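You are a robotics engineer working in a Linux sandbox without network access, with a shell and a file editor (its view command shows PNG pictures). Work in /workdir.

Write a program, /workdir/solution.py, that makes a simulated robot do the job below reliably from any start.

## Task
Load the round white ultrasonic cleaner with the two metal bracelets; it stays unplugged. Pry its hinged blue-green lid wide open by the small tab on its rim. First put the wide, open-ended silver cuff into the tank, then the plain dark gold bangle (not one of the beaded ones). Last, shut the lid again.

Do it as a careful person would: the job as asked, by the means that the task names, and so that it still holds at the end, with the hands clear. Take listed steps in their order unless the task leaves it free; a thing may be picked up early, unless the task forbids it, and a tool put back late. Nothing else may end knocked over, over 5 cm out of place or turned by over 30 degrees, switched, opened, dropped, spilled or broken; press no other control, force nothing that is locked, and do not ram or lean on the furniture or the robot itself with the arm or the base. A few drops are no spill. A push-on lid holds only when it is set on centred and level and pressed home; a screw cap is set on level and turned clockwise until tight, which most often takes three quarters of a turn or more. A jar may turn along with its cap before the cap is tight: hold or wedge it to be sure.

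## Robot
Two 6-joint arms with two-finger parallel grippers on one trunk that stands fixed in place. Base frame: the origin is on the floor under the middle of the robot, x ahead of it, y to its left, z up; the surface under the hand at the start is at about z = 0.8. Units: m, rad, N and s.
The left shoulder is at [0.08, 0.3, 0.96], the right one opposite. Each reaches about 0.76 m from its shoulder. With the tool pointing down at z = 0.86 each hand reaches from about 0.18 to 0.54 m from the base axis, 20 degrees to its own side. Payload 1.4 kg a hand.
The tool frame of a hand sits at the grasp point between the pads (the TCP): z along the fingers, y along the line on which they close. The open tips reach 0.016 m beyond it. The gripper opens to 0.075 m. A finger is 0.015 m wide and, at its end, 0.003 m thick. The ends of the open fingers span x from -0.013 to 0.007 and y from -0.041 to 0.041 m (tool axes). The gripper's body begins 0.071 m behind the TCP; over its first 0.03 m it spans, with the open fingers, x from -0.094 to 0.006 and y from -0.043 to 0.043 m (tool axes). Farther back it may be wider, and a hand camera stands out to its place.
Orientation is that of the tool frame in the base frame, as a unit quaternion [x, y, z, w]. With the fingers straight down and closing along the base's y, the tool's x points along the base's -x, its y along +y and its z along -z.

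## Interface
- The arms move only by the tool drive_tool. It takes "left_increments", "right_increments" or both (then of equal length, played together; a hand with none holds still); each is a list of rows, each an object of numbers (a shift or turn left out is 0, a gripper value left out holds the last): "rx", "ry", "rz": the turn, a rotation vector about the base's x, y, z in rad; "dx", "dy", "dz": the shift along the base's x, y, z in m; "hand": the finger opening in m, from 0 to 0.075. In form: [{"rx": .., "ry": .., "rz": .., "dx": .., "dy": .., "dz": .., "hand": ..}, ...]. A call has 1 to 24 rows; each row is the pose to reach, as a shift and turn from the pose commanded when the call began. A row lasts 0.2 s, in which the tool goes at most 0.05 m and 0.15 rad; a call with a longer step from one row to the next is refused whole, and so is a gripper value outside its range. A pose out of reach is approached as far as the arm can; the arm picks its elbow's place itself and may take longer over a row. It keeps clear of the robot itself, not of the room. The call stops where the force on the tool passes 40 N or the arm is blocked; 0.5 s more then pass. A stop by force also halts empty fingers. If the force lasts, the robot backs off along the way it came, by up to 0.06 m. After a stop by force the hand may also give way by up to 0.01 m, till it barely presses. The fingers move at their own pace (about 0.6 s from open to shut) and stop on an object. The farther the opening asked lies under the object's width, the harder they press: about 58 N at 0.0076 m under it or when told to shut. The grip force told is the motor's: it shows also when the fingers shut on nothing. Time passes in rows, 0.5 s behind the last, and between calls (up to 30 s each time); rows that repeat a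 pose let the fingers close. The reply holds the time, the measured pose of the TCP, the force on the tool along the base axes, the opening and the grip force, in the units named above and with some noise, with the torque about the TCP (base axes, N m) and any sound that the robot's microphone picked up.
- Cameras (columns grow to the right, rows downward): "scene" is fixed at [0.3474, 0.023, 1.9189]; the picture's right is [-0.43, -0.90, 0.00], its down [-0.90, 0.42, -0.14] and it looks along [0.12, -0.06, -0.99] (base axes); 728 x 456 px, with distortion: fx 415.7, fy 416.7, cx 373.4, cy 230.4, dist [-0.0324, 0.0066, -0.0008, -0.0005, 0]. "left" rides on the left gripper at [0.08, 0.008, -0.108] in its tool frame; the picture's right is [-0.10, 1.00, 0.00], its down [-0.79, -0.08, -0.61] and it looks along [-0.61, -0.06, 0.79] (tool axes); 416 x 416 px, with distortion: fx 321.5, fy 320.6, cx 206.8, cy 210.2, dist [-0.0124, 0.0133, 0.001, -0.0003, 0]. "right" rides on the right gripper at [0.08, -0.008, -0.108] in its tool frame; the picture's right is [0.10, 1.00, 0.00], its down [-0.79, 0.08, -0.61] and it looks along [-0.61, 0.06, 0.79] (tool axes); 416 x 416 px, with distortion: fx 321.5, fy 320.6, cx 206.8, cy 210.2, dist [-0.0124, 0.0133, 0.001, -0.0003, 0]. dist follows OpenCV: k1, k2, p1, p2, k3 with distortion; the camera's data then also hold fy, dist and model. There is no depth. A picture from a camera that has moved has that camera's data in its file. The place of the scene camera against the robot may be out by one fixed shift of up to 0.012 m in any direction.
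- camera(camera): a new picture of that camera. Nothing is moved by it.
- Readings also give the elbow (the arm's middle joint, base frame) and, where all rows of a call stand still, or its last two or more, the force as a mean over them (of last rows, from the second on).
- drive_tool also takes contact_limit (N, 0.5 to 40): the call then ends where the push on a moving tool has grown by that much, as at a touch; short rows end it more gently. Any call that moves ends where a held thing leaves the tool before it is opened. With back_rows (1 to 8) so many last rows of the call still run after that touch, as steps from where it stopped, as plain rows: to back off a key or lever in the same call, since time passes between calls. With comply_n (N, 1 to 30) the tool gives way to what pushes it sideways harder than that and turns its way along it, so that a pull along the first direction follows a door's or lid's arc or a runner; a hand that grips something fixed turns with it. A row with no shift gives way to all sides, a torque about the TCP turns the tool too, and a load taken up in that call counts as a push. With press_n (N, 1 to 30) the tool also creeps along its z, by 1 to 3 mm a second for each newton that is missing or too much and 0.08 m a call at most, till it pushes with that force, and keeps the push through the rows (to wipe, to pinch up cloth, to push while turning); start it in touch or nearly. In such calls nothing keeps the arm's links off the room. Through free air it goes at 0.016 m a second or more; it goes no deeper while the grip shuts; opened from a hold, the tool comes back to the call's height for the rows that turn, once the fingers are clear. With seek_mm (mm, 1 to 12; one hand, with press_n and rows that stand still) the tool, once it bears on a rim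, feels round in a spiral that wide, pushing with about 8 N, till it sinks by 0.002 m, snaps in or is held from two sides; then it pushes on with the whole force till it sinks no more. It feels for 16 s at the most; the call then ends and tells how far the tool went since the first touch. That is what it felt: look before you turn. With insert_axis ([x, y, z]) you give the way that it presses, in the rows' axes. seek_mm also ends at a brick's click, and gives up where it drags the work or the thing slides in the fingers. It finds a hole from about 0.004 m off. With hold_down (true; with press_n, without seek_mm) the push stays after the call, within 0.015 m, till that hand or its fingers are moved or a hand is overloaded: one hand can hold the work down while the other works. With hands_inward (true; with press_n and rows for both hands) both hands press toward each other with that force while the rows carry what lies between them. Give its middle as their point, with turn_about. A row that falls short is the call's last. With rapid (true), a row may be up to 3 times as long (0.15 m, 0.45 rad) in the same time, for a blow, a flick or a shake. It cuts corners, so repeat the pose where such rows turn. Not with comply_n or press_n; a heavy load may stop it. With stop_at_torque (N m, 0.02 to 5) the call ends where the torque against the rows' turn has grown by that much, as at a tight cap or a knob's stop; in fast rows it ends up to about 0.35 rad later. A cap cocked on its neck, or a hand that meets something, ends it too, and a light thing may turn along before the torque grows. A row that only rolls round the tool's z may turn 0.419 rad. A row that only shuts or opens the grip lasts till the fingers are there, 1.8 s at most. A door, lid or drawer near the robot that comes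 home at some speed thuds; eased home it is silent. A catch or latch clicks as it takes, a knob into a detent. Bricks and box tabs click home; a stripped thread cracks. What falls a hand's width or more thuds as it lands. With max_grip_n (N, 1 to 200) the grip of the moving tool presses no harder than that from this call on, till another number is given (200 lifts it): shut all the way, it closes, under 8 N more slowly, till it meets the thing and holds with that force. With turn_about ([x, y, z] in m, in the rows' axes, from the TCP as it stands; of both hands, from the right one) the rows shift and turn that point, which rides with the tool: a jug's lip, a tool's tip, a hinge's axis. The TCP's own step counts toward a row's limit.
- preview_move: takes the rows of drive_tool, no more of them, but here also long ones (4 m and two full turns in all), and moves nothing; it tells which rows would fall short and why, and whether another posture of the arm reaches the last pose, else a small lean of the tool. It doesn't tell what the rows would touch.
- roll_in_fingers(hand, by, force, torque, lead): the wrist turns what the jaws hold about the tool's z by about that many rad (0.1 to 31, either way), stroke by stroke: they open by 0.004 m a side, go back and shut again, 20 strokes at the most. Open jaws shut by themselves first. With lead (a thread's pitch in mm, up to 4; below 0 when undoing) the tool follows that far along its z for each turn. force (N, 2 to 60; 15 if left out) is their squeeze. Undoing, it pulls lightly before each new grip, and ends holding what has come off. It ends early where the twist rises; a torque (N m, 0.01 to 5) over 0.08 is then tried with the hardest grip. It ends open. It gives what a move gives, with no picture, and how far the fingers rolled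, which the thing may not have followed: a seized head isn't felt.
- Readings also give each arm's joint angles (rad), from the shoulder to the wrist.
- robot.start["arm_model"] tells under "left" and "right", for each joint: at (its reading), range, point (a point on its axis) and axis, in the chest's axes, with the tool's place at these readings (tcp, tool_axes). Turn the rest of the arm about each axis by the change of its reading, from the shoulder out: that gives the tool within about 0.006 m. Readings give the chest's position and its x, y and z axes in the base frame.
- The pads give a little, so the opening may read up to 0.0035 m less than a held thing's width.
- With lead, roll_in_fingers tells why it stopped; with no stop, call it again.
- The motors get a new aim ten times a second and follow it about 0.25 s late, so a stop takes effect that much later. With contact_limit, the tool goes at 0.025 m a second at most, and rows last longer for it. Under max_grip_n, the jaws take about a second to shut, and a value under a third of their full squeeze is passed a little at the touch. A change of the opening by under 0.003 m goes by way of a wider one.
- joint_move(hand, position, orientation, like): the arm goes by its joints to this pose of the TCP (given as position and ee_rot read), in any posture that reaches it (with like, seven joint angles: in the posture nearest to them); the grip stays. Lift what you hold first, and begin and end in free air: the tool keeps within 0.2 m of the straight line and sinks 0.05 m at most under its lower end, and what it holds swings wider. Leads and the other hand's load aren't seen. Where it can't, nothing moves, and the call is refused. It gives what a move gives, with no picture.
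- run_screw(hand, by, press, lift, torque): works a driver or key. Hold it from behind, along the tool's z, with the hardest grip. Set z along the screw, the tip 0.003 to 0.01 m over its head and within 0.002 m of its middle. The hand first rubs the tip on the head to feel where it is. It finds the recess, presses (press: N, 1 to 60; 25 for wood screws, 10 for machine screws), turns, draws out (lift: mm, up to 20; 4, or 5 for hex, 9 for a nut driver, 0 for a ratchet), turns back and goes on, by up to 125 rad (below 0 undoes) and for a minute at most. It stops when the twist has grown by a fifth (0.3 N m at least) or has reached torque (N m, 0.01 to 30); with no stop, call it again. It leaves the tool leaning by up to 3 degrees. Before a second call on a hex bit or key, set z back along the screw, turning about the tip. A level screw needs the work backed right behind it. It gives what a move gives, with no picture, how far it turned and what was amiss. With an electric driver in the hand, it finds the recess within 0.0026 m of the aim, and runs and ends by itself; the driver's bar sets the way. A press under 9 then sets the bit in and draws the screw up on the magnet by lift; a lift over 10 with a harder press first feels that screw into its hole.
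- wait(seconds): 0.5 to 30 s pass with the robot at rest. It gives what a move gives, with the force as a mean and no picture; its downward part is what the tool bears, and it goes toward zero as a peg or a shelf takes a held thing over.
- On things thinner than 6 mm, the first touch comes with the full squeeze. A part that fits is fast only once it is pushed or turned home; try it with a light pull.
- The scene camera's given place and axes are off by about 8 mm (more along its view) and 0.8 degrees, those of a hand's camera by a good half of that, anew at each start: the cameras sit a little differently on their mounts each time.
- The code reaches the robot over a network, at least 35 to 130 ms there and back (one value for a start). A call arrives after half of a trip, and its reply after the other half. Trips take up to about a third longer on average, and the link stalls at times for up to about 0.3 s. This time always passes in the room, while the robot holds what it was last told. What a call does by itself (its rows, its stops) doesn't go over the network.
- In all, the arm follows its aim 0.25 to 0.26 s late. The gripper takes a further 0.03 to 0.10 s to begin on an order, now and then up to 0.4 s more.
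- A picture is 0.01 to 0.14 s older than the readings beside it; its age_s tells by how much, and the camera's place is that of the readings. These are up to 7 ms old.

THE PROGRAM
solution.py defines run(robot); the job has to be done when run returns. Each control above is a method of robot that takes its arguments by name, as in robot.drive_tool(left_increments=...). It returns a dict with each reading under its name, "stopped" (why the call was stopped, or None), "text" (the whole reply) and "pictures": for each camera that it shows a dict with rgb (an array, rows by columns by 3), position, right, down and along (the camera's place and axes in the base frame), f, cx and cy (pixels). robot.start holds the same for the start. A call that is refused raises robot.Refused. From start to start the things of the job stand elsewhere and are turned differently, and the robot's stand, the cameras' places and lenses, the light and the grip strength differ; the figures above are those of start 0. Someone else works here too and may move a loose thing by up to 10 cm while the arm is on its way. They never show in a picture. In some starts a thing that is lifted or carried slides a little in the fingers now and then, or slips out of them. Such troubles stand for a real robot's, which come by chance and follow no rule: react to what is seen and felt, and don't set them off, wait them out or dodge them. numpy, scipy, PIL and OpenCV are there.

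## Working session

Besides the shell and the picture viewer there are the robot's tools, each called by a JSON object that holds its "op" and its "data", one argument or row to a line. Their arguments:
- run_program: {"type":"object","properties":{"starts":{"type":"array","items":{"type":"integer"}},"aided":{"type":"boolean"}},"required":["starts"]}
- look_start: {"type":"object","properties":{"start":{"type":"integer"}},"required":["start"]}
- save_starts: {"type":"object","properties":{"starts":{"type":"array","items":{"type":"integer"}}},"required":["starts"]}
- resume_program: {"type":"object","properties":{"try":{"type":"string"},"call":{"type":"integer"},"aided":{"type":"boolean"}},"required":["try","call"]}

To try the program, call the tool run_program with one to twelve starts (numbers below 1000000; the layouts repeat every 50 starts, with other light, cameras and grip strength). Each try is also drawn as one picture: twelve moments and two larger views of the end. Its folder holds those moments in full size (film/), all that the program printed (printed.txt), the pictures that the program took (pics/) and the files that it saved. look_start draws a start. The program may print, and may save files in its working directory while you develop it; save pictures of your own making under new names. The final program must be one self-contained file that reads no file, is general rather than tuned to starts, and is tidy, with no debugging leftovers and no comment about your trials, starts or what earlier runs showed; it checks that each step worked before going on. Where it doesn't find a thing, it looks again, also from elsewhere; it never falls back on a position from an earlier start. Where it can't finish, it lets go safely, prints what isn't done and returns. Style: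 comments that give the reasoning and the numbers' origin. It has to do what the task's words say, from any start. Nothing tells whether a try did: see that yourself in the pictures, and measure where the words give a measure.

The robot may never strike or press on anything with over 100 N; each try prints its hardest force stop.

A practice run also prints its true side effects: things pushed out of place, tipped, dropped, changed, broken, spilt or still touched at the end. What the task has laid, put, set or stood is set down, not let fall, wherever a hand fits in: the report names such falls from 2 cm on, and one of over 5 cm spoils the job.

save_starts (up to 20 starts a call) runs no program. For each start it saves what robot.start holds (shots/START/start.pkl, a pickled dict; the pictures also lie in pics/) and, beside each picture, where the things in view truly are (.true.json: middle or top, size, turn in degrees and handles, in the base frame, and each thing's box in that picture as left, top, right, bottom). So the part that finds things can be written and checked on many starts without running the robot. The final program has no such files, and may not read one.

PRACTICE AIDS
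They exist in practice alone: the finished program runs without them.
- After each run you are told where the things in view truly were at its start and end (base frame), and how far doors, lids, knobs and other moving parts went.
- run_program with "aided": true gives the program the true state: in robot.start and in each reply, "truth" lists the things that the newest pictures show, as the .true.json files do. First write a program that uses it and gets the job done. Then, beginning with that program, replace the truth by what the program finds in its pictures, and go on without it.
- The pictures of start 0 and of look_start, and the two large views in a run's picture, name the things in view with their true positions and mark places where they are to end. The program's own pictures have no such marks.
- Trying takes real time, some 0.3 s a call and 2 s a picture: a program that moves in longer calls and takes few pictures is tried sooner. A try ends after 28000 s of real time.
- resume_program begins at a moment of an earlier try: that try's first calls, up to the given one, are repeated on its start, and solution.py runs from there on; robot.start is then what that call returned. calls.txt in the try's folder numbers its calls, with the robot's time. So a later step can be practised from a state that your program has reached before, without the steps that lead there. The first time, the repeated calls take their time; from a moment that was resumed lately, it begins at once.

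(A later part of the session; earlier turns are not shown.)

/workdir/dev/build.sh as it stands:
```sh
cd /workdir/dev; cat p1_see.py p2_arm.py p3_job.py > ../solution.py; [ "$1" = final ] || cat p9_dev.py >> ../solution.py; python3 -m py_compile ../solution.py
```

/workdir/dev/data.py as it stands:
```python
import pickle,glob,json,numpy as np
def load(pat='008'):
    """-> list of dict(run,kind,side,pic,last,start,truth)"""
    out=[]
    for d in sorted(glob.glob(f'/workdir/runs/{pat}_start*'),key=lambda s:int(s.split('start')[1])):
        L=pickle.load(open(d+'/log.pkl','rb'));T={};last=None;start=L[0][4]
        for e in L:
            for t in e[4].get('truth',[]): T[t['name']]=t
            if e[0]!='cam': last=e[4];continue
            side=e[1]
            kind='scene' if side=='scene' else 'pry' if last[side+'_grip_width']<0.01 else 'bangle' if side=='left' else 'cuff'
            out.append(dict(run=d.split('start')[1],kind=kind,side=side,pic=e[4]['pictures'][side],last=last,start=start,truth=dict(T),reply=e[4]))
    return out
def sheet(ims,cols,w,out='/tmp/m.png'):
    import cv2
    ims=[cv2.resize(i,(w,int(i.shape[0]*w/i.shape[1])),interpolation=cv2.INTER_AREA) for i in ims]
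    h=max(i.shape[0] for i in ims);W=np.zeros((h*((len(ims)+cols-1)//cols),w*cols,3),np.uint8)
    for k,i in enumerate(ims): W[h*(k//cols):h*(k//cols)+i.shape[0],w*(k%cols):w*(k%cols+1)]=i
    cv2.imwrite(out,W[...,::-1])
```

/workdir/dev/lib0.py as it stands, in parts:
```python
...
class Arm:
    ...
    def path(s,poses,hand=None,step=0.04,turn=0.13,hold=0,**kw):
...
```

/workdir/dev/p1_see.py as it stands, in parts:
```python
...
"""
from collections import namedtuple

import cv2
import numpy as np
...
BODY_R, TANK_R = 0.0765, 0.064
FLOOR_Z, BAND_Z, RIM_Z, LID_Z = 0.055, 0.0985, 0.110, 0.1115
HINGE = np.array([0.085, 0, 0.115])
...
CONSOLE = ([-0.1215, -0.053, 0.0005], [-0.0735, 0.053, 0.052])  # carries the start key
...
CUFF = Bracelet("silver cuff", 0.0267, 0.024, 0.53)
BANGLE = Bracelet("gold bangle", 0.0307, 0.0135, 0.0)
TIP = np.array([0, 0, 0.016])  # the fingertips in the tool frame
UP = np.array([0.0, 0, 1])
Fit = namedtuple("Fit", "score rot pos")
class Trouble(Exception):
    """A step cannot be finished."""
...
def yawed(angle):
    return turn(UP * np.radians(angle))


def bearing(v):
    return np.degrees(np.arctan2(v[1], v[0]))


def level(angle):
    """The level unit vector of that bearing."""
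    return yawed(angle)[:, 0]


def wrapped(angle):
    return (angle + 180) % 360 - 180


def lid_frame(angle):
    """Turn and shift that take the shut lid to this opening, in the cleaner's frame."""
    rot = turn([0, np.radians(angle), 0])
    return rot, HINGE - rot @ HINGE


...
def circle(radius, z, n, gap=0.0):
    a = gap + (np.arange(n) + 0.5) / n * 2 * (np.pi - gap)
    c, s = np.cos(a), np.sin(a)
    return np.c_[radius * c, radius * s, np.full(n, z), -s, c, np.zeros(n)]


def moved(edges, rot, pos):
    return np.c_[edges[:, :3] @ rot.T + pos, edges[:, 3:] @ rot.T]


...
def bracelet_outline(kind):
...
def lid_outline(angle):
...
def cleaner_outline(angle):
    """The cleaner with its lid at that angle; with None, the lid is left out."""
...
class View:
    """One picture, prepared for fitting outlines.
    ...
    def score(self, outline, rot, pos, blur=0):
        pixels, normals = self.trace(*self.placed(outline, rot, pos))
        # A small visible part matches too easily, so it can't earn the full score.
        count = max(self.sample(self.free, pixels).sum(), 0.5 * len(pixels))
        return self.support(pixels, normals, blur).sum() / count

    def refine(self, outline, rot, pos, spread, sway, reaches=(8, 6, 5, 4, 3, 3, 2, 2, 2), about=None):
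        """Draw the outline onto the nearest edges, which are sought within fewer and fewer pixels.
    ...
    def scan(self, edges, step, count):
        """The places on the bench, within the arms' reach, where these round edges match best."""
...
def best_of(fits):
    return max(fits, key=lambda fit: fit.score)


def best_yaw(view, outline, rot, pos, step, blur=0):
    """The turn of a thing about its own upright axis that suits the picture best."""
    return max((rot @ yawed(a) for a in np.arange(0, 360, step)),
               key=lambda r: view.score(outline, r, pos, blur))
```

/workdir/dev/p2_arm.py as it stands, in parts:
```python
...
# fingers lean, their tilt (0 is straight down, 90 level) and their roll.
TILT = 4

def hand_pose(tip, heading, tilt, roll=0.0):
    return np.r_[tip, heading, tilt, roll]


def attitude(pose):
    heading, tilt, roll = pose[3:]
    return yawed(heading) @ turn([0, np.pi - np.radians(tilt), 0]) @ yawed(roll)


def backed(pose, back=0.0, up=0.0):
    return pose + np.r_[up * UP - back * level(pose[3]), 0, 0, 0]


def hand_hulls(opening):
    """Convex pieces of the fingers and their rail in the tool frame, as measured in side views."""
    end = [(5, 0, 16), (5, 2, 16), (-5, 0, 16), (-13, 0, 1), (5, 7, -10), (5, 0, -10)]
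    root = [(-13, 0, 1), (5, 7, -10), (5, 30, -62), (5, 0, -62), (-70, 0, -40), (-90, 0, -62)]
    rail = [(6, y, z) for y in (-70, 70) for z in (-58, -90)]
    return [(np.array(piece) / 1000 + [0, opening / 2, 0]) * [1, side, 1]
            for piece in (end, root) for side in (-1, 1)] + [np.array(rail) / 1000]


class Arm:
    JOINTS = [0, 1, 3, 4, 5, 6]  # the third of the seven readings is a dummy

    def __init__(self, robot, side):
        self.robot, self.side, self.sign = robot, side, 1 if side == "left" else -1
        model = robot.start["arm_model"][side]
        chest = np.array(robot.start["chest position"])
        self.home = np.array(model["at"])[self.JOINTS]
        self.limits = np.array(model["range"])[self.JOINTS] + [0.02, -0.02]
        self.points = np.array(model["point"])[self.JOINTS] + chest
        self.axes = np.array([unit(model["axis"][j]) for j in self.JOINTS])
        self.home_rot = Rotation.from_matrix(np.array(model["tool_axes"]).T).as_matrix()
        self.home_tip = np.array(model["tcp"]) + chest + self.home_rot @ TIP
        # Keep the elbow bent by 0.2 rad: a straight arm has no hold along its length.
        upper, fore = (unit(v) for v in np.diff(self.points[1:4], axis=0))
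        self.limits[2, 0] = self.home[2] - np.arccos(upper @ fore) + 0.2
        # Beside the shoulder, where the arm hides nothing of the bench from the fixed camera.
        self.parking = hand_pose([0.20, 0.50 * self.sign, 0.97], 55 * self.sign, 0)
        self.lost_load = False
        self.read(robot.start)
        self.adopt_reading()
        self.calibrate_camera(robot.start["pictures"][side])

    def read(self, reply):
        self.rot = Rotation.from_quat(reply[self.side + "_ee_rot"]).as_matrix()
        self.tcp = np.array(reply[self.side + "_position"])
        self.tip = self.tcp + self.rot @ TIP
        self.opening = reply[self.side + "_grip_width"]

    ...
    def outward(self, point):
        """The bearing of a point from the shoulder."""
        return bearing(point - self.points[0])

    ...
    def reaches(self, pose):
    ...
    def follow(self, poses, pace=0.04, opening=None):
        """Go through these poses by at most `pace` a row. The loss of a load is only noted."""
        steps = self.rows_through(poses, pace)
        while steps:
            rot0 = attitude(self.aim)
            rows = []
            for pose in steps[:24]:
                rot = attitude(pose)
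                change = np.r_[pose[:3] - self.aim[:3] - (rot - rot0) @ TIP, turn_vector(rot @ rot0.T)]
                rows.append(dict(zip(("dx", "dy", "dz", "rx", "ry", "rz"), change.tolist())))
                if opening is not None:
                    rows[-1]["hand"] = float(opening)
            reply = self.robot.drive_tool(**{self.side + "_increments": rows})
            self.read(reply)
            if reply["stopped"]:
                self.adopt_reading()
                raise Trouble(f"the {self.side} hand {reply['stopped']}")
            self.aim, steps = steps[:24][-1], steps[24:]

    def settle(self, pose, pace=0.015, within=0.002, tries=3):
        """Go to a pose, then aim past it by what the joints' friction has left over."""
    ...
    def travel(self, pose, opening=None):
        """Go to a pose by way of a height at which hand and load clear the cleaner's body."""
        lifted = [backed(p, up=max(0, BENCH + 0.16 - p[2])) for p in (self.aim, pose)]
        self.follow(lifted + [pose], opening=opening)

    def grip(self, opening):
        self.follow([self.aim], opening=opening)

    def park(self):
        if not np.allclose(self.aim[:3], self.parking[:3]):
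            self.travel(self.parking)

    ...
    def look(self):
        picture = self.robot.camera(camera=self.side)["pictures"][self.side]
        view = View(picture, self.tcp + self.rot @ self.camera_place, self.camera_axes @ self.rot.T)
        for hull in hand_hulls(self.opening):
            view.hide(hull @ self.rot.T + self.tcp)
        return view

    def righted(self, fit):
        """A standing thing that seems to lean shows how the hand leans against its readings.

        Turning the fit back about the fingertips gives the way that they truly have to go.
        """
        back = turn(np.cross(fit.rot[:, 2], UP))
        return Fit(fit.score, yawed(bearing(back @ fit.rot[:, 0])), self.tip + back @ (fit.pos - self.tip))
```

```bash
cd /workdir/dev && cat dry.py | head -40; cat t5.py; ls ../shots/0 ../shots/0/pics; python3 - <<'E'
import json
t=json.load(open('/workdir/shots/0/pics/000_scene.true.json'))
print(json.dumps(t)[:2500])
E
```

```text
import sys,json,pickle,runpy,io,contextlib,os
from lib0 import *
class Fake:
    Refused=RuntimeError
    def __init__(s,n):
        s.start=pickle.load(open(f'/workdir/shots/{n}/start.pkl','rb'))
        s.start['truth']=sum((json.load(open(f'/workdir/shots/{n}/pics/000_{c}.true.json'))['things'] for c in ('scene','left','right')),[])
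        s.s=dict(s.start); s.k={h:Kin(s.start,h) for h in ('left','right')}
    def set(s,h,p,R):
        q,e=s.k[h].ik(p,R)
        if e>1e-3: print('UNREACH',h,p.round(3),R[:,2].round(2),round(e,4),q.round(2),file=sys.stderr)
        s.s[h+'_position']=list(p);s.s[h+'_ee_rot']=list(Rot.from_matrix(R).as_quat())
    def drive_tool(s,**kw):
        for h in ('left','right'):
            p=np.array(s.s[h+'_position']);R=Rot.from_quat(s.s[h+'_ee_rot']).as_matrix()
            for r in kw.get(h+'_increments',[]): s.set(h,p+[r['dx'],r['dy'],r['dz']],rotv([r['rx'],r['ry'],r['rz']])@R)
        return dict(s.s)
    def joint_move(s,hand,position,orientation):
        s.set(hand,np.array(position),Rot.from_quat(orientation).as_matrix());return dict(s.s)
    def camera(s,camera): return dict(s.s)
    def wait(s,seconds): return dict(s.s)
os.chdir('/tmp')
for n in sys.argv[1:]:
  with contextlib.redirect_stdout(io.StringIO()): runpy.run_path('/workdir/solution.py')['run'](Fake(n))
from p1_see import *
from data import *
import json
np.set_printoptions(precision=2,suppress=True,linewidth=200)
S=[(d['run']+'p',d['pic'],d['truth']) for d in load() if d['kind']=='scene']
for s in range(30):
    T={}
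    for c in ('left','right','scene'):
        for t in json.load(open(f'../shots/{s}/pics/000_{c}.true.json'))['things']: T[t['name']]=t
    S.append((str(s),pickle.load(open(f'../shots/{s}/start.pkl','rb'))['pictures']['scene'],T))
rows=[];cl=[]
for name,pic,T in S:
    v=View(pic,zoom=2)
    P=v.scan(np.vstack([circle(BODY_R,RIM_Z,40),circle(TANK_R,RIM_Z,20)]),0.005,3)
    F=[v.refine(cleaner_outline(0),best_yaw(v,cleaner_outline(0),np.eye(3),p,6,2),p,[0.01,0.01,0.003],[0.3,0.3,5],(4,3,2,2)) for p in P]
    f=best_of(F);cl.append(np.r_[f.score,sorted(x.score for x in F)[-2],bearing(f.rot[:,0]),(f.pos[:2]-T['cleaner lid']['centre'][:2])*1000]);off=f.pos[:2]-T['cleaner lid']['centre'][:2]
    for p in v.scan(np.vstack([circle(0.0285,z,24) for z in (0,0.02)]),0.003,8):
        sc=[]
        for k in (CUFF,BANGLE):
            o=bracelet_outline(k._replace(gap=0.))
            f=best_of(v.refine(o,np.eye(3),p+dp,[0.01,0.01,0.001],0.3,(3,2,1.5)) for dp in ([0,0,0],[.003,0,0],[-.003,0,0],[0,.003,0],[0,-.003,0]))
            if k.gap:
                o=bracelet_outline(k);f=v.refine(o,best_yaw(v,o,f.rot,f.pos,15),f.pos,[0.01,0.01,0.001],[.3,.3,10],(2,1.5));yw=bearing(f.rot[:,0])
            sc.append(f.score)
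        lab=0
        for i,m in enumerate(('silver cuff','gold bangle')):
            e=np.linalg.norm(p[:2]-off-T[m]['centre'][:2])
            if e<.012: lab=i+1
            elif e<.05: lab=3
        sur=v.tone(p+circle(0.044,0,48)[:,:3]);wall=v.tone(p+circle(0.0285,0.01,48)[:,:3])
        ref=v.tones[::8,::8].reshape(-1,3);ref=np.median(ref[ref[:,0]>np.percentile(ref[:,0],75)],0)
        dd=sur-ref;plain=((dd[:,0]>-0.55)&(abs(dd[:,1])<0.15)&(abs(dd[:,2])<0.15)).mean()
        rows.append(np.r_[lab,sc,plain,np.median(wall-ref,0),abs(wrapped(yw-T['silver cuff']['yaw'])),'p' in name])
cl=np.array(cl);print(cl.min(0),cl.max(0),cl.std(0))
rows=np.array(rows);pickle.dump(rows,open('rows.pkl','wb'))
for l in range(4):
    r=rows[rows[:,0]==l];print(l,len(r));print(np.percentile(np.c_[r[:,1:-1],r[:,2]-r[:,1]],[0,10,50,90,100],axis=0))
r=rows[(rows[:,0]==0)&(rows[:,3]>0.3)];print(r[np.argsort(-r[:,1])[:6]])
print(rows[(rows[:,0]==1)&(rows[:,-1]>0)].min(0))
../shots/0:
pics
start.pkl

../shots/0/pics:
000_left.json
000_left.png
000_left.true.json
000_right.json
000_right.png
000_right.true.json
000_scene.json
000_scene.png
000_scene.true.json
{"time_s": 0.0, "things": [{"name": "cleaner lid", "centre": [0.559, 0.0, 0.916], "handles": [[0.468, 0.0, 0.915]], "moves": "turns", "axis": [0.0, 1.0, 0.0], "pivot": [0.644, 0.0, 0.915], "now": -0.0, "shut_open": [0.0, 100.0], "box": [320, 176, 382, 250]}, {"name": "silver cuff", "centre": [0.56, -0.232, 0.812], "size": [0.055, 0.057, 0.024], "yaw": 33.0, "tilt": 0, "foot_top_z": [0.8, 0.824], "box": [418, 171, 440, 193]}, {"name": "gold bangle", "centre": [0.407, 0.184, 0.806], "size": [0.066, 0.063, 0.013], "yaw": 55.0, "tilt": 0, "foot_top_z": [0.8, 0.813], "box": [302, 286, 328, 312]}, {"name": "plain brass bar", "centre": [0.645, 0.38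, 0.803], "size": [0.09, 0.018, 0.006], "yaw": -90.0, "tilt": 0, "foot_top_z": [0.8, 0.806], "box": [199, 240, 230, 260]}, {"name": "flower brooch", "centre": [0.672, 0.195, 0.81], "size": [0.038, 0.038, 0.012], "yaw": -90.0, "tilt": 0, "foot_top_z": [0.804, 0.816], "box": [265, 206, 278, 219]}, {"name": "cleaner start key", "centre": [0.459, 0.0, 0.854], "handles": [[0.459, 0.0, 0.855]], "moves": "slides", "axis": [0.0, 0.0, -1.0], "now": -0.0, "shut_open": [0.0, 0.002], "box": [366, 247, 373, 253]}, {"name": "repair tray", "centre": [0.7, 0.2, 0.807], "size": [0.22, 0.13, 0.014], "yaw": -90.0, "tilt": 0, "foot_top_z": [0.8, 0.814], "box": [221, 167, 312, 241]}, {"name": "ultrasonic cleaner", "centre": [0.543, 0.0, 0.855], "size": [0.152, 0.21, 0.11], "yaw": -90.0, "tilt": 0, "foot_top_z": [0.8, 0.91], "box": [328, 177, 390, 267]}, {"name": "flower glass bead", "centre": [0.744, -0.296, 0.808], "size": [0.019, 0.012, 0.011], "yaw": 18.0, "tilt": 0, "foot_top_z": [0.803, 0.814], "box": [417, 113, 423, 119]}, {"name": "flat oval glass bead", "centre": [0.755, -0.325, 0.807], "size": [0.027, 0.021, 0.009], "yaw": -38.0, "tilt": 0, "foot_top_z": [0.803, 0.812], "box": [424, 104, 432, 113]}, {"name": "bronze coin bead", "centre": [0.764, -0.285, 0.806], "size": [0.017, 0.015, 0.006], "yaw": -115.0, "tilt": 0, "foot_top_z": [0.803, 0.809], "box": [411, 109, 417, 115]}, {"name": "sponge", "centre": [0.69, 0.52, 0.816], "corners": [[0.724, 0.478, 0.803], [0.716, 0.567, 0.803], [0.656, 0.562, 0.817], [0.664, 0.473, 0.829]], "top_z": 0.832, "box": [136, 238, 181, 275]}, {"name": "faceted crystal bead", "centre": [0.771, -0.329, 0.809], "size": [0.025, 0.022, 0.012], "yaw": -100.0, "tilt": 6, "foot_top_z": [0.802, 0.817], "box": [425, 99, 431, 106]}, {"name": "packet of two rings",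 "centre": [0.786, -0.411, 0.817], "size": [0.032
```

View /workdir/start0/pics/000_scene.png

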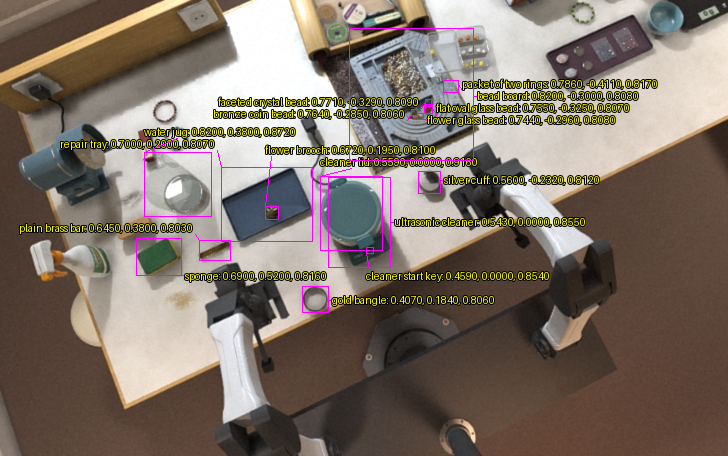

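```bash
cd /workdir/dev && cp p3_job.py p3_draft.py && python3 - <<'E'
s=open('p2_arm.py').read()
s=s.replace('''            for piece in (end, root) for side in (-1, 1)] + [np.array(rail) / 1000]

''','''            for piece in (end, root) for side in (-1, 1)] + [np.array(rail) / 1000]


def hand_points(pose, opening):
    """Points all over the hand in this pose, its camera included."""
    camera = np.array([(x, y, z) for x in (0.006, 0.1) for y in (-0.03, 0.03) for z in (-0.1, -0.14)])
    points = np.vstack([np.linspace(a, b, 9) for hull in hand_hulls(opening) + [camera]
                        for a, b in combinations(hull, 2)])
    return (points - TIP) @ attitude(pose).T + pose[:3]

''')
s=s.replace("        self.lost_load = False\n","")
s=s.replace(' The loss of a load is only noted.','')
open('p2_arm.py','w').write(s)
s=open('p1_see.py').read()
s=s.replace("from collections import namedtuple\n","from collections import namedtuple\nfrom itertools import combinations\n")
open('p1_see.py','w').write(s)
E
cat > p3_job.py <<'E'


# --------------------------------------------------------------------------------- finding
def find_cleaner(view, angles):
    """The cleaner in the fixed camera's picture, with its lid near one of these angles."""
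    rims = np.vstack([circle(BODY_R, RIM_Z, 30), circle(TANK_R, RIM_Z, 30)])
    return best_of(view.refine(outline, best_yaw(view, outline, np.eye(3), place, 6, 2), place,
                               [0.01, 0.01, 0.003], [0.3, 0.3, 5], (4, 3, 2, 2))
                   for place in view.scan(rims, 0.005, 3) for outline in map(cleaner_outline, angles))


def find_bracelets(view, kind):
    """Rings of this kind's size in the fixed camera's picture, the likeliest first."""
    def match(model, place):
        ring, whole = bracelet_outline(model._replace(gap=0)), bracelet_outline(model)
        nudges = np.vstack([np.zeros(3), circle(0.003, 0, 4)[:, :3]])
        fit = best_of(view.refine(ring, np.eye(3), place + nudge, [0.01, 0.01, 0.001], 0.3, (3, 2, 1.5))
                      for nudge in nudges)
        return view.refine(whole, best_yaw(view, whole, fit.rot, fit.pos, 15), fit.pos,
                           [0.01, 0.01, 0.001], [0.3, 0.3, 10], (2, 1.5)) if model.gap else fit

    found = []
    for place in view.scan(np.vstack([circle(0.0285, z, 24) for z in (0, 0.02)]), 0.003, 8):
        fit, rival = match(kind, place), match(BANGLE if kind is CUFF else CUFF, place)
        found.append(fit._replace(score=fit.score - 2 * max(0, rival.score - fit.score)))
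    return sorted(found, key=lambda fit: -fit.score)


# -------------------------------------------------------------------------------- planning
FORK = 0.05         # finger opening that cages the 40 x 7 mm tab loosely at any slant
STRADDLE = 0.04     # one finger near a bracelet's middle, the other outside its wall
RELEASE = 0.014     # frees a bracelet's wall and still fits into the tank
CARRY_TILT = 30     # keeps the fingers' broad backs 3 cm off the open lid
WIDE_OPEN = 95      # 5 short of the hinge's stop, against which the cleaner would be shoved


def fork_pose(arm, cleaner, angle, back=0.0, slack=0.0):
    """The open hand round the lid's tab, with the lower finger `slack` short of bearing it.

    The higher the lid, the more the hand comes from the side: from in front the arm could not
    get its upper finger behind the tab.
    """
    lid = cleaner.rot @ lid_frame(angle)[0]
    # The tab spans 0.1625 to 0.182 from the hinge and is 7 mm thick.
    finger = cleaner.pos + cleaner.rot @ HINGE + lid @ [-0.167, -0.012 * arm.sign * angle / 90, -0.005 - slack]
    pose = hand_pose(finger, bearing(cleaner.rot[:, 0]) - (22 + 0.26 * angle) * arm.sign, 76)
    for _ in range(2):  # once more if the reach has changed the tilt
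        pose[ROLL] = bearing(attitude(hand_pose(finger, *pose[3:5])).T @ lid[:, 2] * arm.sign) - 90
        pose[ROLL] = wrapped(pose[ROLL])
        pose[:3] = finger + attitude(pose) @ [0, arm.sign * FORK / 2, -back]
        leaned = arm.leaned(pose, 0.003)
        pose = pose if leaned is None else leaned
    return pose


def clearance(points, cleaner):
    """How near these points come to the cleaner, its console or its open lid."""
    p = (points - cleaner.pos) @ cleaner.rot
    body = np.maximum(np.hypot(p[:, 0], p[:, 1]) - BODY_R, p[:, 2] - RIM_Z)
    console = np.maximum(CONSOLE[0] - p, p - CONSOLE[1]).max(1)
    q = p - HINGE - [0.005, 0, HINGE[0]]
    lid = np.maximum(np.hypot(q[:, 1], q[:, 2]) - BODY_R, abs(q[:, 0]) - 0.01)
    return min(body.min(), console.min(), lid.min())


def pinch_pose(arm, kind, ring, cleaner, gap_known=True):
    """Where to pinch a bracelet's wall: away from its gap, with room for the hand."""
    options = []
    for side in (-90, 90):
        for swing in range(-60, 61, 15):
            heading = arm.outward(ring.pos) + swing
            # The tilted pads meet the wall 4 mm behind their tips.
            tip = ring.pos + kind.radius * level(heading + side) + 0.004 * level(heading) + 0.3 * kind.height * UP
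            pose = arm.leaned(hand_pose(tip, heading, CARRY_TILT), 0.005)
            if pose is None:
                continue
            hand = hand_points(pose, STRADDLE)
            room = min(clearance(hand + up * UP, cleaner) for up in (0, 0.05, 0.1, 0.15))
            from_gap = abs(wrapped(heading + side - bearing(ring.rot[:, 0]))) if kind.gap and gap_known else 180
            # Each shortfall counts in units of what is still harmless.
            faults = [(0.035 - room) / 0.015, (100 - from_gap) / 25, (pose[TILT] - CARRY_TILT) / 8, abs(swing) / 60]
            options.append(((np.maximum(faults, 0) ** 4).sum() - 0.01 * room, pose))
    if not options:
        raise Trouble(f"the {kind.name} is out of reach")
    return min(options, key=lambda option: option[0])[1]


def tank_pose(arm, kind, held, cleaner, bed):
    """The pose that centres bracelet and fingers in the tank, with the bracelet at height `bed`."""
    middle = cleaner.pos + bed * UP
    pose = arm.leaned(hand_pose(middle + 0.02 * UP, arm.outward(middle), CARRY_TILT), 0.018)
    if pose is None:
        raise Trouble("the tank is out of reach")
    pose[:3] = 0
    ring = np.vstack([circle(kind.radius + 0.002, z, 24) for z in (0, kind.height)])
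    ring = moved(ring, held.rot, held.pos - TIP)[:, :3] @ attitude(pose).T
    hand = hand_points(pose, RELEASE)
    lowest = min(ring[:, 2].min(), 0)
    inside = np.vstack([ring, hand[hand[:, 2] - lowest < RIM_Z - bed + 0.005]])
    inside = inside[np.linalg.norm(inside, axis=1) < 0.11]  # the camera stays outside
    pose[:3] = middle - np.r_[cv2.minEnclosingCircle(1000 * inside[:, :2].astype("f4"))[0], 1000 * lowest] / 1000
    return pose


# --------------------------------------------------------------------------------- the job
class Job:
    def __init__(self, robot):
        self.robot = robot
        self.arms = [Arm(robot, "left"), Arm(robot, "right")]
        self.scene = self.cleaner = None
        self.scene_error = np.zeros(3)
        self.lid = 0

    def nearest_arm(self, point):
        return min(self.arms, key=lambda arm: np.linalg.norm(point - arm.points[0]))

    def survey(self):
        for arm in self.arms:
            arm.park()
        self.scene = View(self.robot.camera(camera="scene")["pictures"]["scene"], zoom=2)
        fit = find_cleaner(self.scene, (0, WIDE_OPEN))
        self.lid = max(range(101), key=lambda a: self.scene.score(lid_outline(a), *fit[1:]))
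        self.cleaner = fit._replace(pos=fit.pos + self.scene_error)

    def sight_cleaner(self, arm, guess, spread, outline=None):
        fit = arm.look().fit(outline or cleaner_outline(self.lid), guess.rot, guess.pos, spread, 3)
        if fit.score < 0.5:
            raise Trouble("the cleaner is not where it was seen")
        return arm.righted(fit)

    def swing_lid(self, goal):
        arm, cleaner, start = self.nearest_arm(self.cleaner.pos), self.cleaner, self.lid
        arm.travel(fork_pose(arm, cleaner, start, 0.09), opening=FORK)
        cleaner = self.sight_cleaner(arm, cleaner, 0.016)
        if start < 10:
            self.scene_error += (cleaner.pos - self.cleaner.pos) * [1, 1, 0]
        arm.settle(fork_pose(arm, cleaner, start, 0.045, 0.012), tries=1)
        cleaner = self.sight_cleaner(arm, cleaner, 0.008)
        arm.settle(fork_pose(arm, cleaner, start, 0, 0.01))
        angles = np.linspace(start, goal, 17)[1:].reshape(4, 4)
        for part in angles:
            arm.follow([fork_pose(arm, cleaner, a) for a in part], 0.012)
            arm.look()
        if goal == 0:
            arm.follow([fork_pose(arm, cleaner, goal, 0, 0.015)], 0.003)
            arm.follow([fork_pose(arm, cleaner, goal, 0.08, 0.015)])
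        else:
            arm.follow([fork_pose(arm, cleaner, goal, 0.09)], 0.02)

    def sight_bracelet(self, arm, kind, guess, spread):
        view, outline = arm.look(), bracelet_outline(kind)
        fit = view.fit(bracelet_outline(kind._replace(gap=0)), guess.rot, guess.pos, [spread, spread, 0.008], 3)
        if kind.gap:
            fit = view.refine(outline, best_yaw(view, outline, fit.rot, fit.pos, 5), fit.pos, 0.003, [2, 2, 10], (4, 3, 2, 2))
        if fit.score < 0.6:
            raise Trouble(f"the {kind.name} is not where it was seen")
        return arm.righted(fit)

    def sight_held(self, arm, kind, held):
        fit = arm.look().fit(bracelet_outline(kind), arm.rot @ held.rot, arm.tcp + arm.rot @ held.pos, 0.005, 7)
        return Fit(fit.score, arm.rot.T @ fit.rot, arm.rot.T @ (fit.pos - arm.tcp))

    def load(self, kind):
        ring = find_bracelets(self.scene, kind)[0]
        ring = ring._replace(pos=ring.pos + self.scene_error)
        arm = self.nearest_arm(ring.pos)
        arm.travel(backed(pinch_pose(arm, kind, ring, self.cleaner, False), 0.035, 0.065), opening=STRADDLE)
        ring = self.sight_bracelet(arm, kind, ring, 0.02)
        pinch = pinch_pose(arm, kind, ring, self.cleaner)
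        arm.settle(backed(pinch, 0.015, 0.04), 0.03, tries=1)
        pinch[:3] += self.sight_bracelet(arm, kind, ring, 0.008).pos - ring.pos
        ring = ring._replace(pos=ring.pos + pinch[:3] - pinch_pose(arm, kind, ring, self.cleaner)[:3])
        arm.follow([backed(pinch, 0, 0.028)], 0.015)
        arm.settle(pinch)
        arm.look()
        held = Fit(0, arm.rot.T @ ring.rot, arm.rot.T @ (ring.pos - arm.tcp))
        arm.grip(0)
        arm.follow([backed(pinch, 0, 0.03)], 0.015)
        held = self.sight_held(arm, kind, held)

        bed = FLOOR_Z + 0.002 + (CUFF.height if kind is BANGLE else 0)
        cleaner = self.cleaner
        hover = backed(tank_pose(arm, kind, held, cleaner, bed), 0.03, RIM_Z - bed + 0.035)
        up = backed(pinch, 0, hover[2] - pinch[2])
        front = backed(up, max(0, (up[:3] - hover[:3]) @ cleaner.rot[:, 0]))
        arm.follow([up, front, hover])
        cleaner = self.sight_cleaner(arm, cleaner, 0.016)
        held = self.sight_held(arm, kind, held)
        inside = tank_pose(arm, kind, held, cleaner, bed)
        arm.settle(backed(inside, 0, RIM_Z - bed + 0.012), tries=2)
        arm.look()
        arm.settle(inside, 0.01)
        arm.look()
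        arm.grip(RELEASE)
        arm.follow([backed(inside, 0, RIM_Z - bed + 0.03)], 0.015)
        arm.follow([backed(hover, 0, 0.02)], opening=0.075)
        arm.look()


def run(robot):
    job = Job(robot)
    job.survey()
    job.swing_lid(WIDE_OPEN)
    for kind in (CUFF, BANGLE):
        for _ in range(3):
            job.survey();print(job.lid)
            try:
                job.load(kind)
                break
            except Trouble as t:
                print(t)
    job.survey()
    job.swing_lid(0)
    job.survey();print(job.lid)
E
sh build.sh && cat > t6.py <<'E'
import sys,pickle,json,time
sys.path.insert(0,'/workdir')
from solution import *
np.set_printoptions(precision=3,suppress=True,linewidth=200)
import os;os.chdir('/tmp')
class R: start=pickle.load(open('/workdir/shots/0/start.pkl','rb'))
arms=[Arm(R,'left'),Arm(R,'right')]
for x,y,arm in ((.509,0.05,arms[0]),(.615,0,arms[0]),(.615,0,arms[1])):
    c=Fit(1,np.eye(3),np.array([x,y,.8]))
    for a in (0,24,48,72,95):
        p=fork_pose(arm,c,a);print(x,a,p,arm.reaches(p),arm.reaches(fork_pose(arm,c,a,0.09)))
for s in range(30):
    T={}
    for c in ('left','right','scene'):
        for t in json.load(open(f'/workdir/shots/{s}/pics/000_{c}.true.json'))['things']: T[t['name']]=t
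    c=Fit(1,np.eye(3),np.r_[T['cleaner lid']['centre'][:2],.8]);o=[]
    for k,arm in ((CUFF,arms[1]),(BANGLE,arms[0])):
        t=T[k.name];ring=Fit(1,yawed(t['yaw']),np.r_[t['centre'][:2],.8]);t0=time.time()
        p=pinch_pose(arm,k,ring,c);h=hand_points(p,STRADDLE)
        held=Fit(0,attitude(p).T@ring.rot,attitude(p).T@(ring.pos-p[:3])+TIP)
        q=tank_pose(arm,k,held,c,FLOOR_Z+(0.024 if k is BANGLE else 0))
        o+=[(ring.pos-c.pos)[:2],'sw %3d tilt %2d room %3d gap %3d low %2d'%(p[3]-arm.outward(ring.pos),p[4],1000*min(clearance(h+u*UP,c) for u in (0,.05,.1,.15)),abs(wrapped(bearing(p[:3]-ring.pos)-t['yaw'])),1000*(h[-250:,2].min()-.8)),((q[:3]-c.pos)*1000).round(),int(q[4]),'|']
    print(s,*o)
print(time.time()-t0)
E
python3 t6.py
```

```text
Traceback (most recent call last):
  File "/workdir/dev/t6.py", line 11, in <module>
    p=fork_pose(arm,c,a);print(x,a,p,arm.reaches(p),arm.reaches(fork_pose(arm,c,a,0.09)))
  File "/workdir/solution.py", line 596, in fork_pose
    pose[ROLL] = bearing(attitude(hand_pose(finger, *pose[3:5])).T @ lid[:, 2] * arm.sign) - 90
         ^^^^
NameError: name 'ROLL' is not defined
```

```bash
cd /workdir/dev && sed -i 's/^TILT = 4$/TILT, ROLL = 4, 5/' p2_arm.py && sh build.sh && python3 t6.py
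```

```text
0.509 0 [  0.433   0.048   0.934 -22.     76.     90.   ] True True
0.509 24 [  0.447   0.048   1.002 -28.24   76.     78.813] True True
0.509 48 [  0.49    0.05    1.057 -34.48   76.     62.185] True True
0.509 72 [  0.553   0.053   1.087 -40.72   76.     37.392] True True
0.509 95 [  0.622   0.054   1.084 -46.7    76.      6.353] True True
0.615 0 [  0.539  -0.002   0.934 -22.     76.     90.   ] True True
0.615 24 [  0.553  -0.002   1.002 -28.24   76.     78.813] True True
0.615 48 [  0.596   0.      1.057 -34.48   76.     62.185] True True
0.615 72 [  0.659   0.003   1.087 -40.72   76.     37.392] True True
0.615 95 [  0.728   0.005   1.08  -46.7    86.5    -3.574] True True
0.615 0 [  0.539   0.002   0.934  22.     76.    -90.   ] True True
0.615 24 [  0.553   0.002   1.002  28.24   76.    -78.813] True True
0.615 48 [  0.596  -0.      1.057  34.48   76.    -62.185] True True
0.615 72 [  0.659  -0.003   1.087  40.72   76.    -37.392] True True
0.615 95 [ 0.728 -0.005  1.08  46.7   86.5    3.574] True True
0 [ 0.001 -0.232] sw   0 tilt 30 room 122 gap 106 low 57 [17. -4. 63.] 31 | [-0.152  0.184] sw   0 tilt 30 room 105 gap   9 low 54 [18. 13. 85.] 33 |
1 [-0.036 -0.258] sw   0 tilt 30 room 109 gap 136 low 57 [ 3. 17. 62.] 30 | [-0.046  0.187] sw   0 tilt 30 room 106 gap  79 low 54 [17. 13. 83.] 30 |
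2 [-0.143 -0.207] sw   0 tilt 30 room  93 gap 106 low 57 [ 2. 16. 62.] 30 | [-0.145  0.14 ] sw   0 tilt 30 room  72 gap  92 low 54 [17. 14. 83.] 30 |
3 [ 0.007 -0.224] sw   0 tilt 30 room  57 gap 147 low 57 [ 8. 16. 66.] 36 | [-0.089  0.215] sw   0 tilt 30 room 135 gap  96 low 54 [19. 14. 94.] 48 |
4 [-0.151 -0.134] sw  15 tilt 30 room  34 gap 171 low 57 [ 5. 17. 63.] 31 | [-0.005  0.22 ] sw   0 tilt 30 room 117 gap  25 low 54 [17. 13. 85.] 33 |
5 [-0.149 -0.259] sw   0 tilt 30 room 107 gap 126 low 57 [ 6. 16. 62.] 30 | [0.013 0.281] sw   0 tilt 30 room 171 gap 179 low 54 [19. 14. 89.] 39 |
6 [-0.114 -0.266] sw   0 tilt 30 room 172 gap  90 low 57 [18. -0. 68.] 40 | [0.024 0.187] sw   0 tilt 30 room  80 gap 113 low 54 [17. 15. 91.] 42 |
7 [-0.007 -0.145] sw   0 tilt 30 room  53 gap 146 low 57 [17. -3. 62.] 30 | [-0.033  0.141] sw   0 tilt 30 room  59 gap  51 low 54 [18. 13. 83.] 30 |
8 [-0.029 -0.187] sw   0 tilt 30 room  90 gap 102 low 57 [16. -4. 62.] 30 | [-0.004  0.261] sw   0 tilt 30 room 153 gap 166 low 54 [19. 11. 83.] 30 |
9 [-0.141 -0.268] sw   0 tilt 30 room 122 gap 177 low 57 [ 5. 17. 63.] 31 | [0.024 0.199] sw   0 tilt 30 room  92 gap  58 low 54 [18. 13. 85.] 33 |
10 [-0.005 -0.254] sw   0 tilt 30 room 144 gap 137 low 57 [16. -2. 62.] 30 | [-0.114  0.269] sw   0 tilt 30 room 173 gap 104 low 54 [17. 14. 83.] 30 |
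11 [-0.095 -0.282] sw   0 tilt 30 room 187 gap 146 low 57 [19. -1. 68.] 40 | [-0.054  0.216] sw   0 tilt 30 room 130 gap 148 low 54 [17. 15. 91.] 42 |
12 [-0.032 -0.295] sw   0 tilt 30 room 175 gap  98 low 57 [19. -1. 68.] 40 | [-0.08   0.274] sw   0 tilt 30 room 183 gap 137 low 54 [17. 15. 91.] 42 |
13 [-0.141 -0.183] sw   0 tilt 30 room  69 gap 134 low 57 [ 5. 17. 63.] 31 | [-0.078  0.133] sw   0 tilt 30 room  55 gap 110 low 54 [18. 13. 85.] 33 |
14 [-0.155 -0.188] sw   0 tilt 30 room  99 gap  93 low 57 [17. -5. 62.] 30 | [-0.065  0.261] sw   0 tilt 30 room 176 gap  95 low 54 [18. 14. 89.] 39 |
15 [-0.062 -0.251] sw   0 tilt 30 room 106 gap 108 low 57 [ 4. 17. 62.] 30 | [-0.003  0.168] sw   0 tilt 30 room  73 gap  23 low 54 [17. 13. 83.] 30 |
16 [-0.083 -0.241] sw   0 tilt 30 room 151 gap 154 low 57 [16. -3. 62.] 30 | [-0.044  0.283] sw   0 tilt 30 room 169 gap 172 low 54 [18. 13. 83.] 30 |
17 [-0.034 -0.255] sw   0 tilt 30 room 116 gap 115 low 57 [ 2. 16. 62.] 30 | [-0.055  0.295] sw   0 tilt 30 room 175 gap 132 low 54 [18. 14. 83.] 30 |
18 [ 0.008 -0.25 ] sw   0 tilt 30 room 138 gap 118 low 57 [19.  2. 71.] 46 | [-0.152  0.235] sw   0 tilt 30 room 144 gap  91 low 54 [16. 17. 88.] 37 |
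19 [-0.02  -0.146] sw -15 tilt 30 room  37 gap  89 low 57 [17. -5. 66.] 36 | [0.013 0.191] sw   0 tilt 30 room  90 gap 149 low 54 [18. 14. 94.] 48 |
20 [-0.131 -0.162] sw   0 tilt 30 room  47 gap 160 low 57 [ 4. 15. 62.] 30 | [-0.012  0.268] sw   0 tilt 30 room 160 gap 174 low 54 [18. 12. 83.] 30 |
21 [-0.074 -0.249] sw   0 tilt 30 room 105 gap 163 low 57 [ 3. 16. 62.] 30 | [-0.068  0.185] sw   0 tilt 30 room 105 gap  96 low 54 [18. 13. 83.] 30 |
22 [ 0.025 -0.239] sw   0 tilt 30 room 124 gap 179 low 57 [17. -4. 63.] 31 | [-0.002  0.279] sw   0 tilt 30 room 165 gap  76 low 54 [17. 13. 85.] 33 |
23 [-0.105 -0.256] sw   0 tilt 30 room 116 gap 116 low 57 [10. 18. 71.] 46 | [-0.167  0.152] sw   0 tilt 30 room  87 gap  83 low 54 [15. 17. 88.] 37 |
24 [-0.081 -0.209] sw   0 tilt 30 room  63 gap 128 low 57 [ 7. 15. 66.] 36 | [-0.103  0.141] sw   0 tilt 30 room  68 gap  10 low 54 [19. 14. 94.] 48 |
25 [-0.028 -0.281] sw   0 tilt 30 room 115 gap 138 low 57 [ 8. 16. 66.] 36 | [-0.006  0.196] sw   0 tilt 30 room 100 gap  29 low 54 [18. 14. 94.] 48 |
26 [-0.143 -0.206] sw   0 tilt 30 room 114 gap 102 low 57 [15. -5. 62.] 30 | [-0.103  0.229] sw   0 tilt 30 room 149 gap 106 low 54 [19. 14. 89.] 39 |
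27 [-0.137 -0.197] sw   0 tilt 30 room 106 gap 159 low 57 [17. -5. 62.] 30 | [-0.064  0.175] sw   0 tilt 30 room  93 gap  59 low 54 [19. 14. 89.] 39 |
28 [-0.014 -0.19 ] sw   0 tilt 30 room  50 gap  87 low 57 [ 4. 16. 63.] 31 | [-0.174  0.068] sw   0 tilt 30 room  31 gap 155 low 54 [ -3. -22.  85.] 33 |
29 [-0.157 -0.173] sw   0 tilt 30 room  57 gap 174 low 57 [ 7. 15. 66.] 36 | [-0.034  0.137] sw   0 tilt 30 room  54 gap 172 low 54 [19. 14. 94.] 48 |
0.19503474235534668
```

{"op": "run_program", "data": {
  "starts": [6,2,3],
  "aided": true
}}

```text
start 6: the program crashed; ended at 117 s after 88 calls; force stops 0; side effects: gold bangle was let fall 3 cm into its place; picture: runs/010_start6/film.png
truly, at the start (base frame, m): cleaner lid middle [0.609, 0.0, 0.916], turned to -0.0 degrees (shut 0.0, open 100.0); silver cuff middle [0.495, -0.266, 0.812], turned 14.0 degrees; gold bangle middle [0.633, 0.187, 0.806], turned -175.0 degrees; cleaner start key middle [0.509, 0.0, 0.854], slid to -0.0 (shut 0.0, open 0.002); flower brooch middle [0.722, 0.195, 0.81], turned -90.0 degrees; ultrasonic cleaner middle [0.593, 0.0, 0.855], turned -90.0 degrees; repair tray middle [0.75, 0.2, 0.807], turned -90.0 degrees; flower glass bead middle [0.794, -0.296, 0.808], turned 18.0 degrees; foil glass bead middle [0.797, -0.282, 0.809], turned -98.0 degrees; flat oval glass bead middle [0.805, -0.325, 0.807], turned -38.0 degrees; heart bead middle [0.806, -0.269, 0.806], turned -82.0 degrees; bronze coin bead middle [0.814, -0.285, 0.806], turned -115.0 degrees; small heart bead middle [0.817, -0.299, 0.809], turned -20.0 degrees; faceted crystal bead middle [0.821, -0.329, 0.809], turned -100.0 degrees
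truly, at the end (base frame, m): cleaner lid middle [0.698, 0.0, 1.0], turned to 92.5 degrees (shut 0.0, open 100.0); silver cuff middle [0.601, 0.007, 0.867], turned 45.0 degrees; cleaner tank top [0.61, 0.0, 0.855], turned -90.0 degrees; gold bangle middle [0.616, -0.012, 0.877], turned -179.0 degrees; ultrasonic cleaner middle [0.593, 0.0, 0.855], turned -90.0 degrees; cleaner start key middle [0.509, 0.0, 0.854], slid to -0.0 (shut 0.0, open 0.002); ultrasonic cleaner cord middle [0.771, 0.017, 0.818]; flower brooch middle [0.722, 0.195, 0.81], turned -90.0 degrees; repair tray middle [0.75, 0.2, 0.807], turned -90.0 degrees; ultrasonic cleaner plug middle [0.899, 0.0, 0.821], turned -90.0 degrees; long packet of beads middle [0.853, -0.139, 0.803], turned -87.0 degrees
truly, parts that move: cleaner lid turns from 0 (shut) to 100 (open) degrees: -0 at the start, -0 to 92.5 on the way, 92.5 at the end; cleaner start key slides from 0 (shut) to 2 (open) mm: -0 at the start, -0 to -0 on the way, -0 at the end
92
92
Traceback (most recent call last):
  File "solution.py", line 807, in run
    try: _run(_Robot(robot))
         ~~~~^^^^^^^^^^^^^^^
  File "solution.py", line 761, in run
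    job.swing_lid(0)
    ~~~~~~~~~~~~~^^^
  File "solution.py", line 682, in swing_lid
    cleaner = self.sight_cleaner(arm, cleaner, 0.016)
  File "solution.py", line 676, in sight_cleaner
    raise Trouble("the cleaner is not where it was seen")
<run_path>.Trouble: the cleaner is not where it was seen

start 2: the program crashed; ended at 127 s after 93 calls; force stops 0; side effects: none; picture: runs/010_start2/film.png
truly, at the start (base frame, m): cleaner lid middle [0.509, 0.05, 0.916], turned to -0.0 degrees (shut 0.0, open 100.0); silver cuff middle [0.366, -0.157, 0.812], turned -147.0 degrees; gold bangle middle [0.364, 0.19, 0.806], turned -30.0 degrees; flower brooch middle [0.622, 0.245, 0.81], turned -90.0 degrees; plain brass bar middle [0.595, 0.43, 0.803], turned -90.0 degrees; cleaner start key middle [0.409, 0.05, 0.854], slid to -0.0 (shut 0.0, open 0.002); repair tray middle [0.65, 0.25, 0.807], turned -90.0 degrees; ultrasonic cleaner middle [0.493, 0.05, 0.855], turned -90.0 degrees; head pin middle [0.689, -0.25, 0.814], turned 100.0 degrees; flower glass bead middle [0.694, -0.246, 0.808], turned 18.0 degrees; foil glass bead middle [0.697, -0.232, 0.809], turned -98.0 degrees; flat oval glass bead middle [0.705, -0.275, 0.807], turned -38.0 degrees; bronze coin bead middle [0.714, -0.235, 0.806], turned -115.0 degrees; faceted crystal bead middle [0.721, -0.279, 0.809], turned -100.0 degrees; small heart bead middle [0.717, -0.249, 0.809], turned -20.0 degrees; spiral bead middle [0.726, -0.237, 0.806], turned -90.0 degrees
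truly, at the end (base frame, m): cleaner lid middle [0.597, 0.05, 1.0], turned to 91.3 degrees (shut 0.0, open 100.0); silver cuff middle [0.528, 0.049, 0.867], turned -135.0 degrees; cleaner tank top [0.51, 0.05, 0.855], turned -90.0 degrees; gold bangle middle [0.513, 0.044, 0.879], turned -42.0 degrees; ultrasonic cleaner middle [0.493, 0.05, 0.855], turned -90.0 degrees; cleaner start key middle [0.409, 0.05, 0.854], slid to -0.0 (shut 0.0, open 0.002); ultrasonic cleaner cord middle [0.671, 0.067, 0.818]; repair tray middle [0.65, 0.25, 0.807], turned -90.0 degrees; ultrasonic cleaner plug middle [0.799, 0.05, 0.821], turned -90.0 degrees; long packet of beads middle [0.753, -0.089, 0.803], turned -87.0 degrees; plain brass bar middle [0.595, 0.43, 0.803], turned -90.0 degrees
truly, parts that move: cleaner lid turns from 0 (shut) to 100 (open) degrees: -0 at the start, -0 to 91.3 on the way, 91.3 at the end; cleaner start key slides from 0 (shut) to 2 (open) mm: -0 at the start, -0 to -0 on the way, -0 at the end
92
92
the gold bangle is not where it was seen
92
Traceback (most recent call last):
  File "solution.py", line 807, in run
    try: _run(_Robot(robot))
         ~~~~^^^^^^^^^^^^^^^
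  File "solution.py", line 761, in run
    job.swing_lid(0)
    ~~~~~~~~~~~~~^^^
  File "solution.py", line 686, in swing_lid
    cleaner = self.sight_cleaner(arm, cleaner, 0.008)
  File "solution.py", line 676, in sight_cleaner
    raise Trouble("the cleaner is not where it was seen")
<run_path>.Trouble: the cleaner is not where it was seen

start 3: the program crashed; ended at 122 s after 90 calls; force stops 0; side effects: none; picture: runs/010_start3/film.png
truly, at the start (base frame, m): cleaner lid middle [0.609, -0.05, 0.916], turned to -0.0 degrees (shut 0.0, open 100.0); silver cuff middle [0.616, -0.274, 0.812], turned -128.0 degrees; gold bangle middle [0.52, 0.165, 0.806], turned -30.0 degrees; cleaner start key middle [0.509, -0.05, 0.854], slid to -0.0 (shut 0.0, open 0.002); plain brass bar middle [0.695, 0.33, 0.803], turned -90.0 degrees; ultrasonic cleaner middle [0.593, -0.05, 0.855], turned -90.0 degrees; flower brooch middle [0.722, 0.145, 0.81], turned -90.0 degrees; sponge middle [0.74, 0.47, 0.816]; repair tray middle [0.75, 0.15, 0.807], turned -90.0 degrees; flower glass bead middle [0.794, -0.346, 0.808], turned 18.0 degrees; foil glass bead middle [0.797, -0.332, 0.809], turned -98.0 degrees; flat oval glass bead middle [0.805, -0.375, 0.807], turned -38.0 degrees; bronze coin bead middle [0.814, -0.335, 0.806], turned -115.0 degrees; faceted crystal bead middle [0.821, -0.379, 0.809], turned -100.0 degrees
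truly, at the end (base frame, m): cleaner lid middle [0.699, -0.05, 1.0], turned to 92.8 degrees (shut 0.0, open 100.0); silver cuff middle [0.63, -0.06, 0.867], turned -99.0 degrees; cleaner tank top [0.61, -0.05, 0.855], turned -90.0 degrees; gold bangle middle [0.612, -0.065, 0.874], turned -32.0 degrees; ultrasonic cleaner middle [0.593, -0.05, 0.855], turned -90.0 degrees; cleaner start key middle [0.509, -0.05, 0.854], slid to -0.0 (shut 0.0, open 0.002); ultrasonic cleaner cord middle [0.771, -0.033, 0.818]; long packet of beads middle [0.853, -0.189, 0.803], turned -87.0 degrees; ultrasonic cleaner plug middle [0.899, -0.05, 0.821], turned -90.0 degrees; flat oval glass bead middle [0.805, -0.375, 0.807], turned -38.0 degrees; crystal slider bead middle [0.872, -0.333, 0.814], turned -136.0 degrees; flower brooch middle [0.722, 0.145, 0.81], turned -90.0 degrees; tangle of findings middle [0.88, -0.329, 0.807], turned -90.0 degrees; faceted crystal bead middle [0.821, -0.379, 0.809], turned -100.0 degrees; bead board middle [0.87, -0.35, 0.808], turned -90.0 degrees; repair tray middle [0.75, 0.15, 0.807], turned -90.0 degrees
truly, parts that move: cleaner lid turns from 0 (shut) to 100 (open) degrees: -0 at the start, -0 to 92.8 on the way, 92.8 at the end; cleaner start key slides from 0 (shut) to 2 (open) mm: -0 at the start, -0 to -0 on the way, -0 at the end
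94
the silver cuff is not where it was seen
94
94
Traceback (most recent call last):
  File "solution.py", line 807, in run
    try: _run(_Robot(robot))
         ~~~~^^^^^^^^^^^^^^^
  File "solution.py", line 761, in run
    job.swing_lid(0)
    ~~~~~~~~~~~~~^^^
  File "solution.py", line 682, in swing_lid
    cleaner = self.sight_cleaner(arm, cleaner, 0.016)
  File "solution.py", line 676, in sight_cleaner
    raise Trouble("the cleaner is not where it was seen")
<run_path>.Trouble: the cleaner is not where it was seen
```

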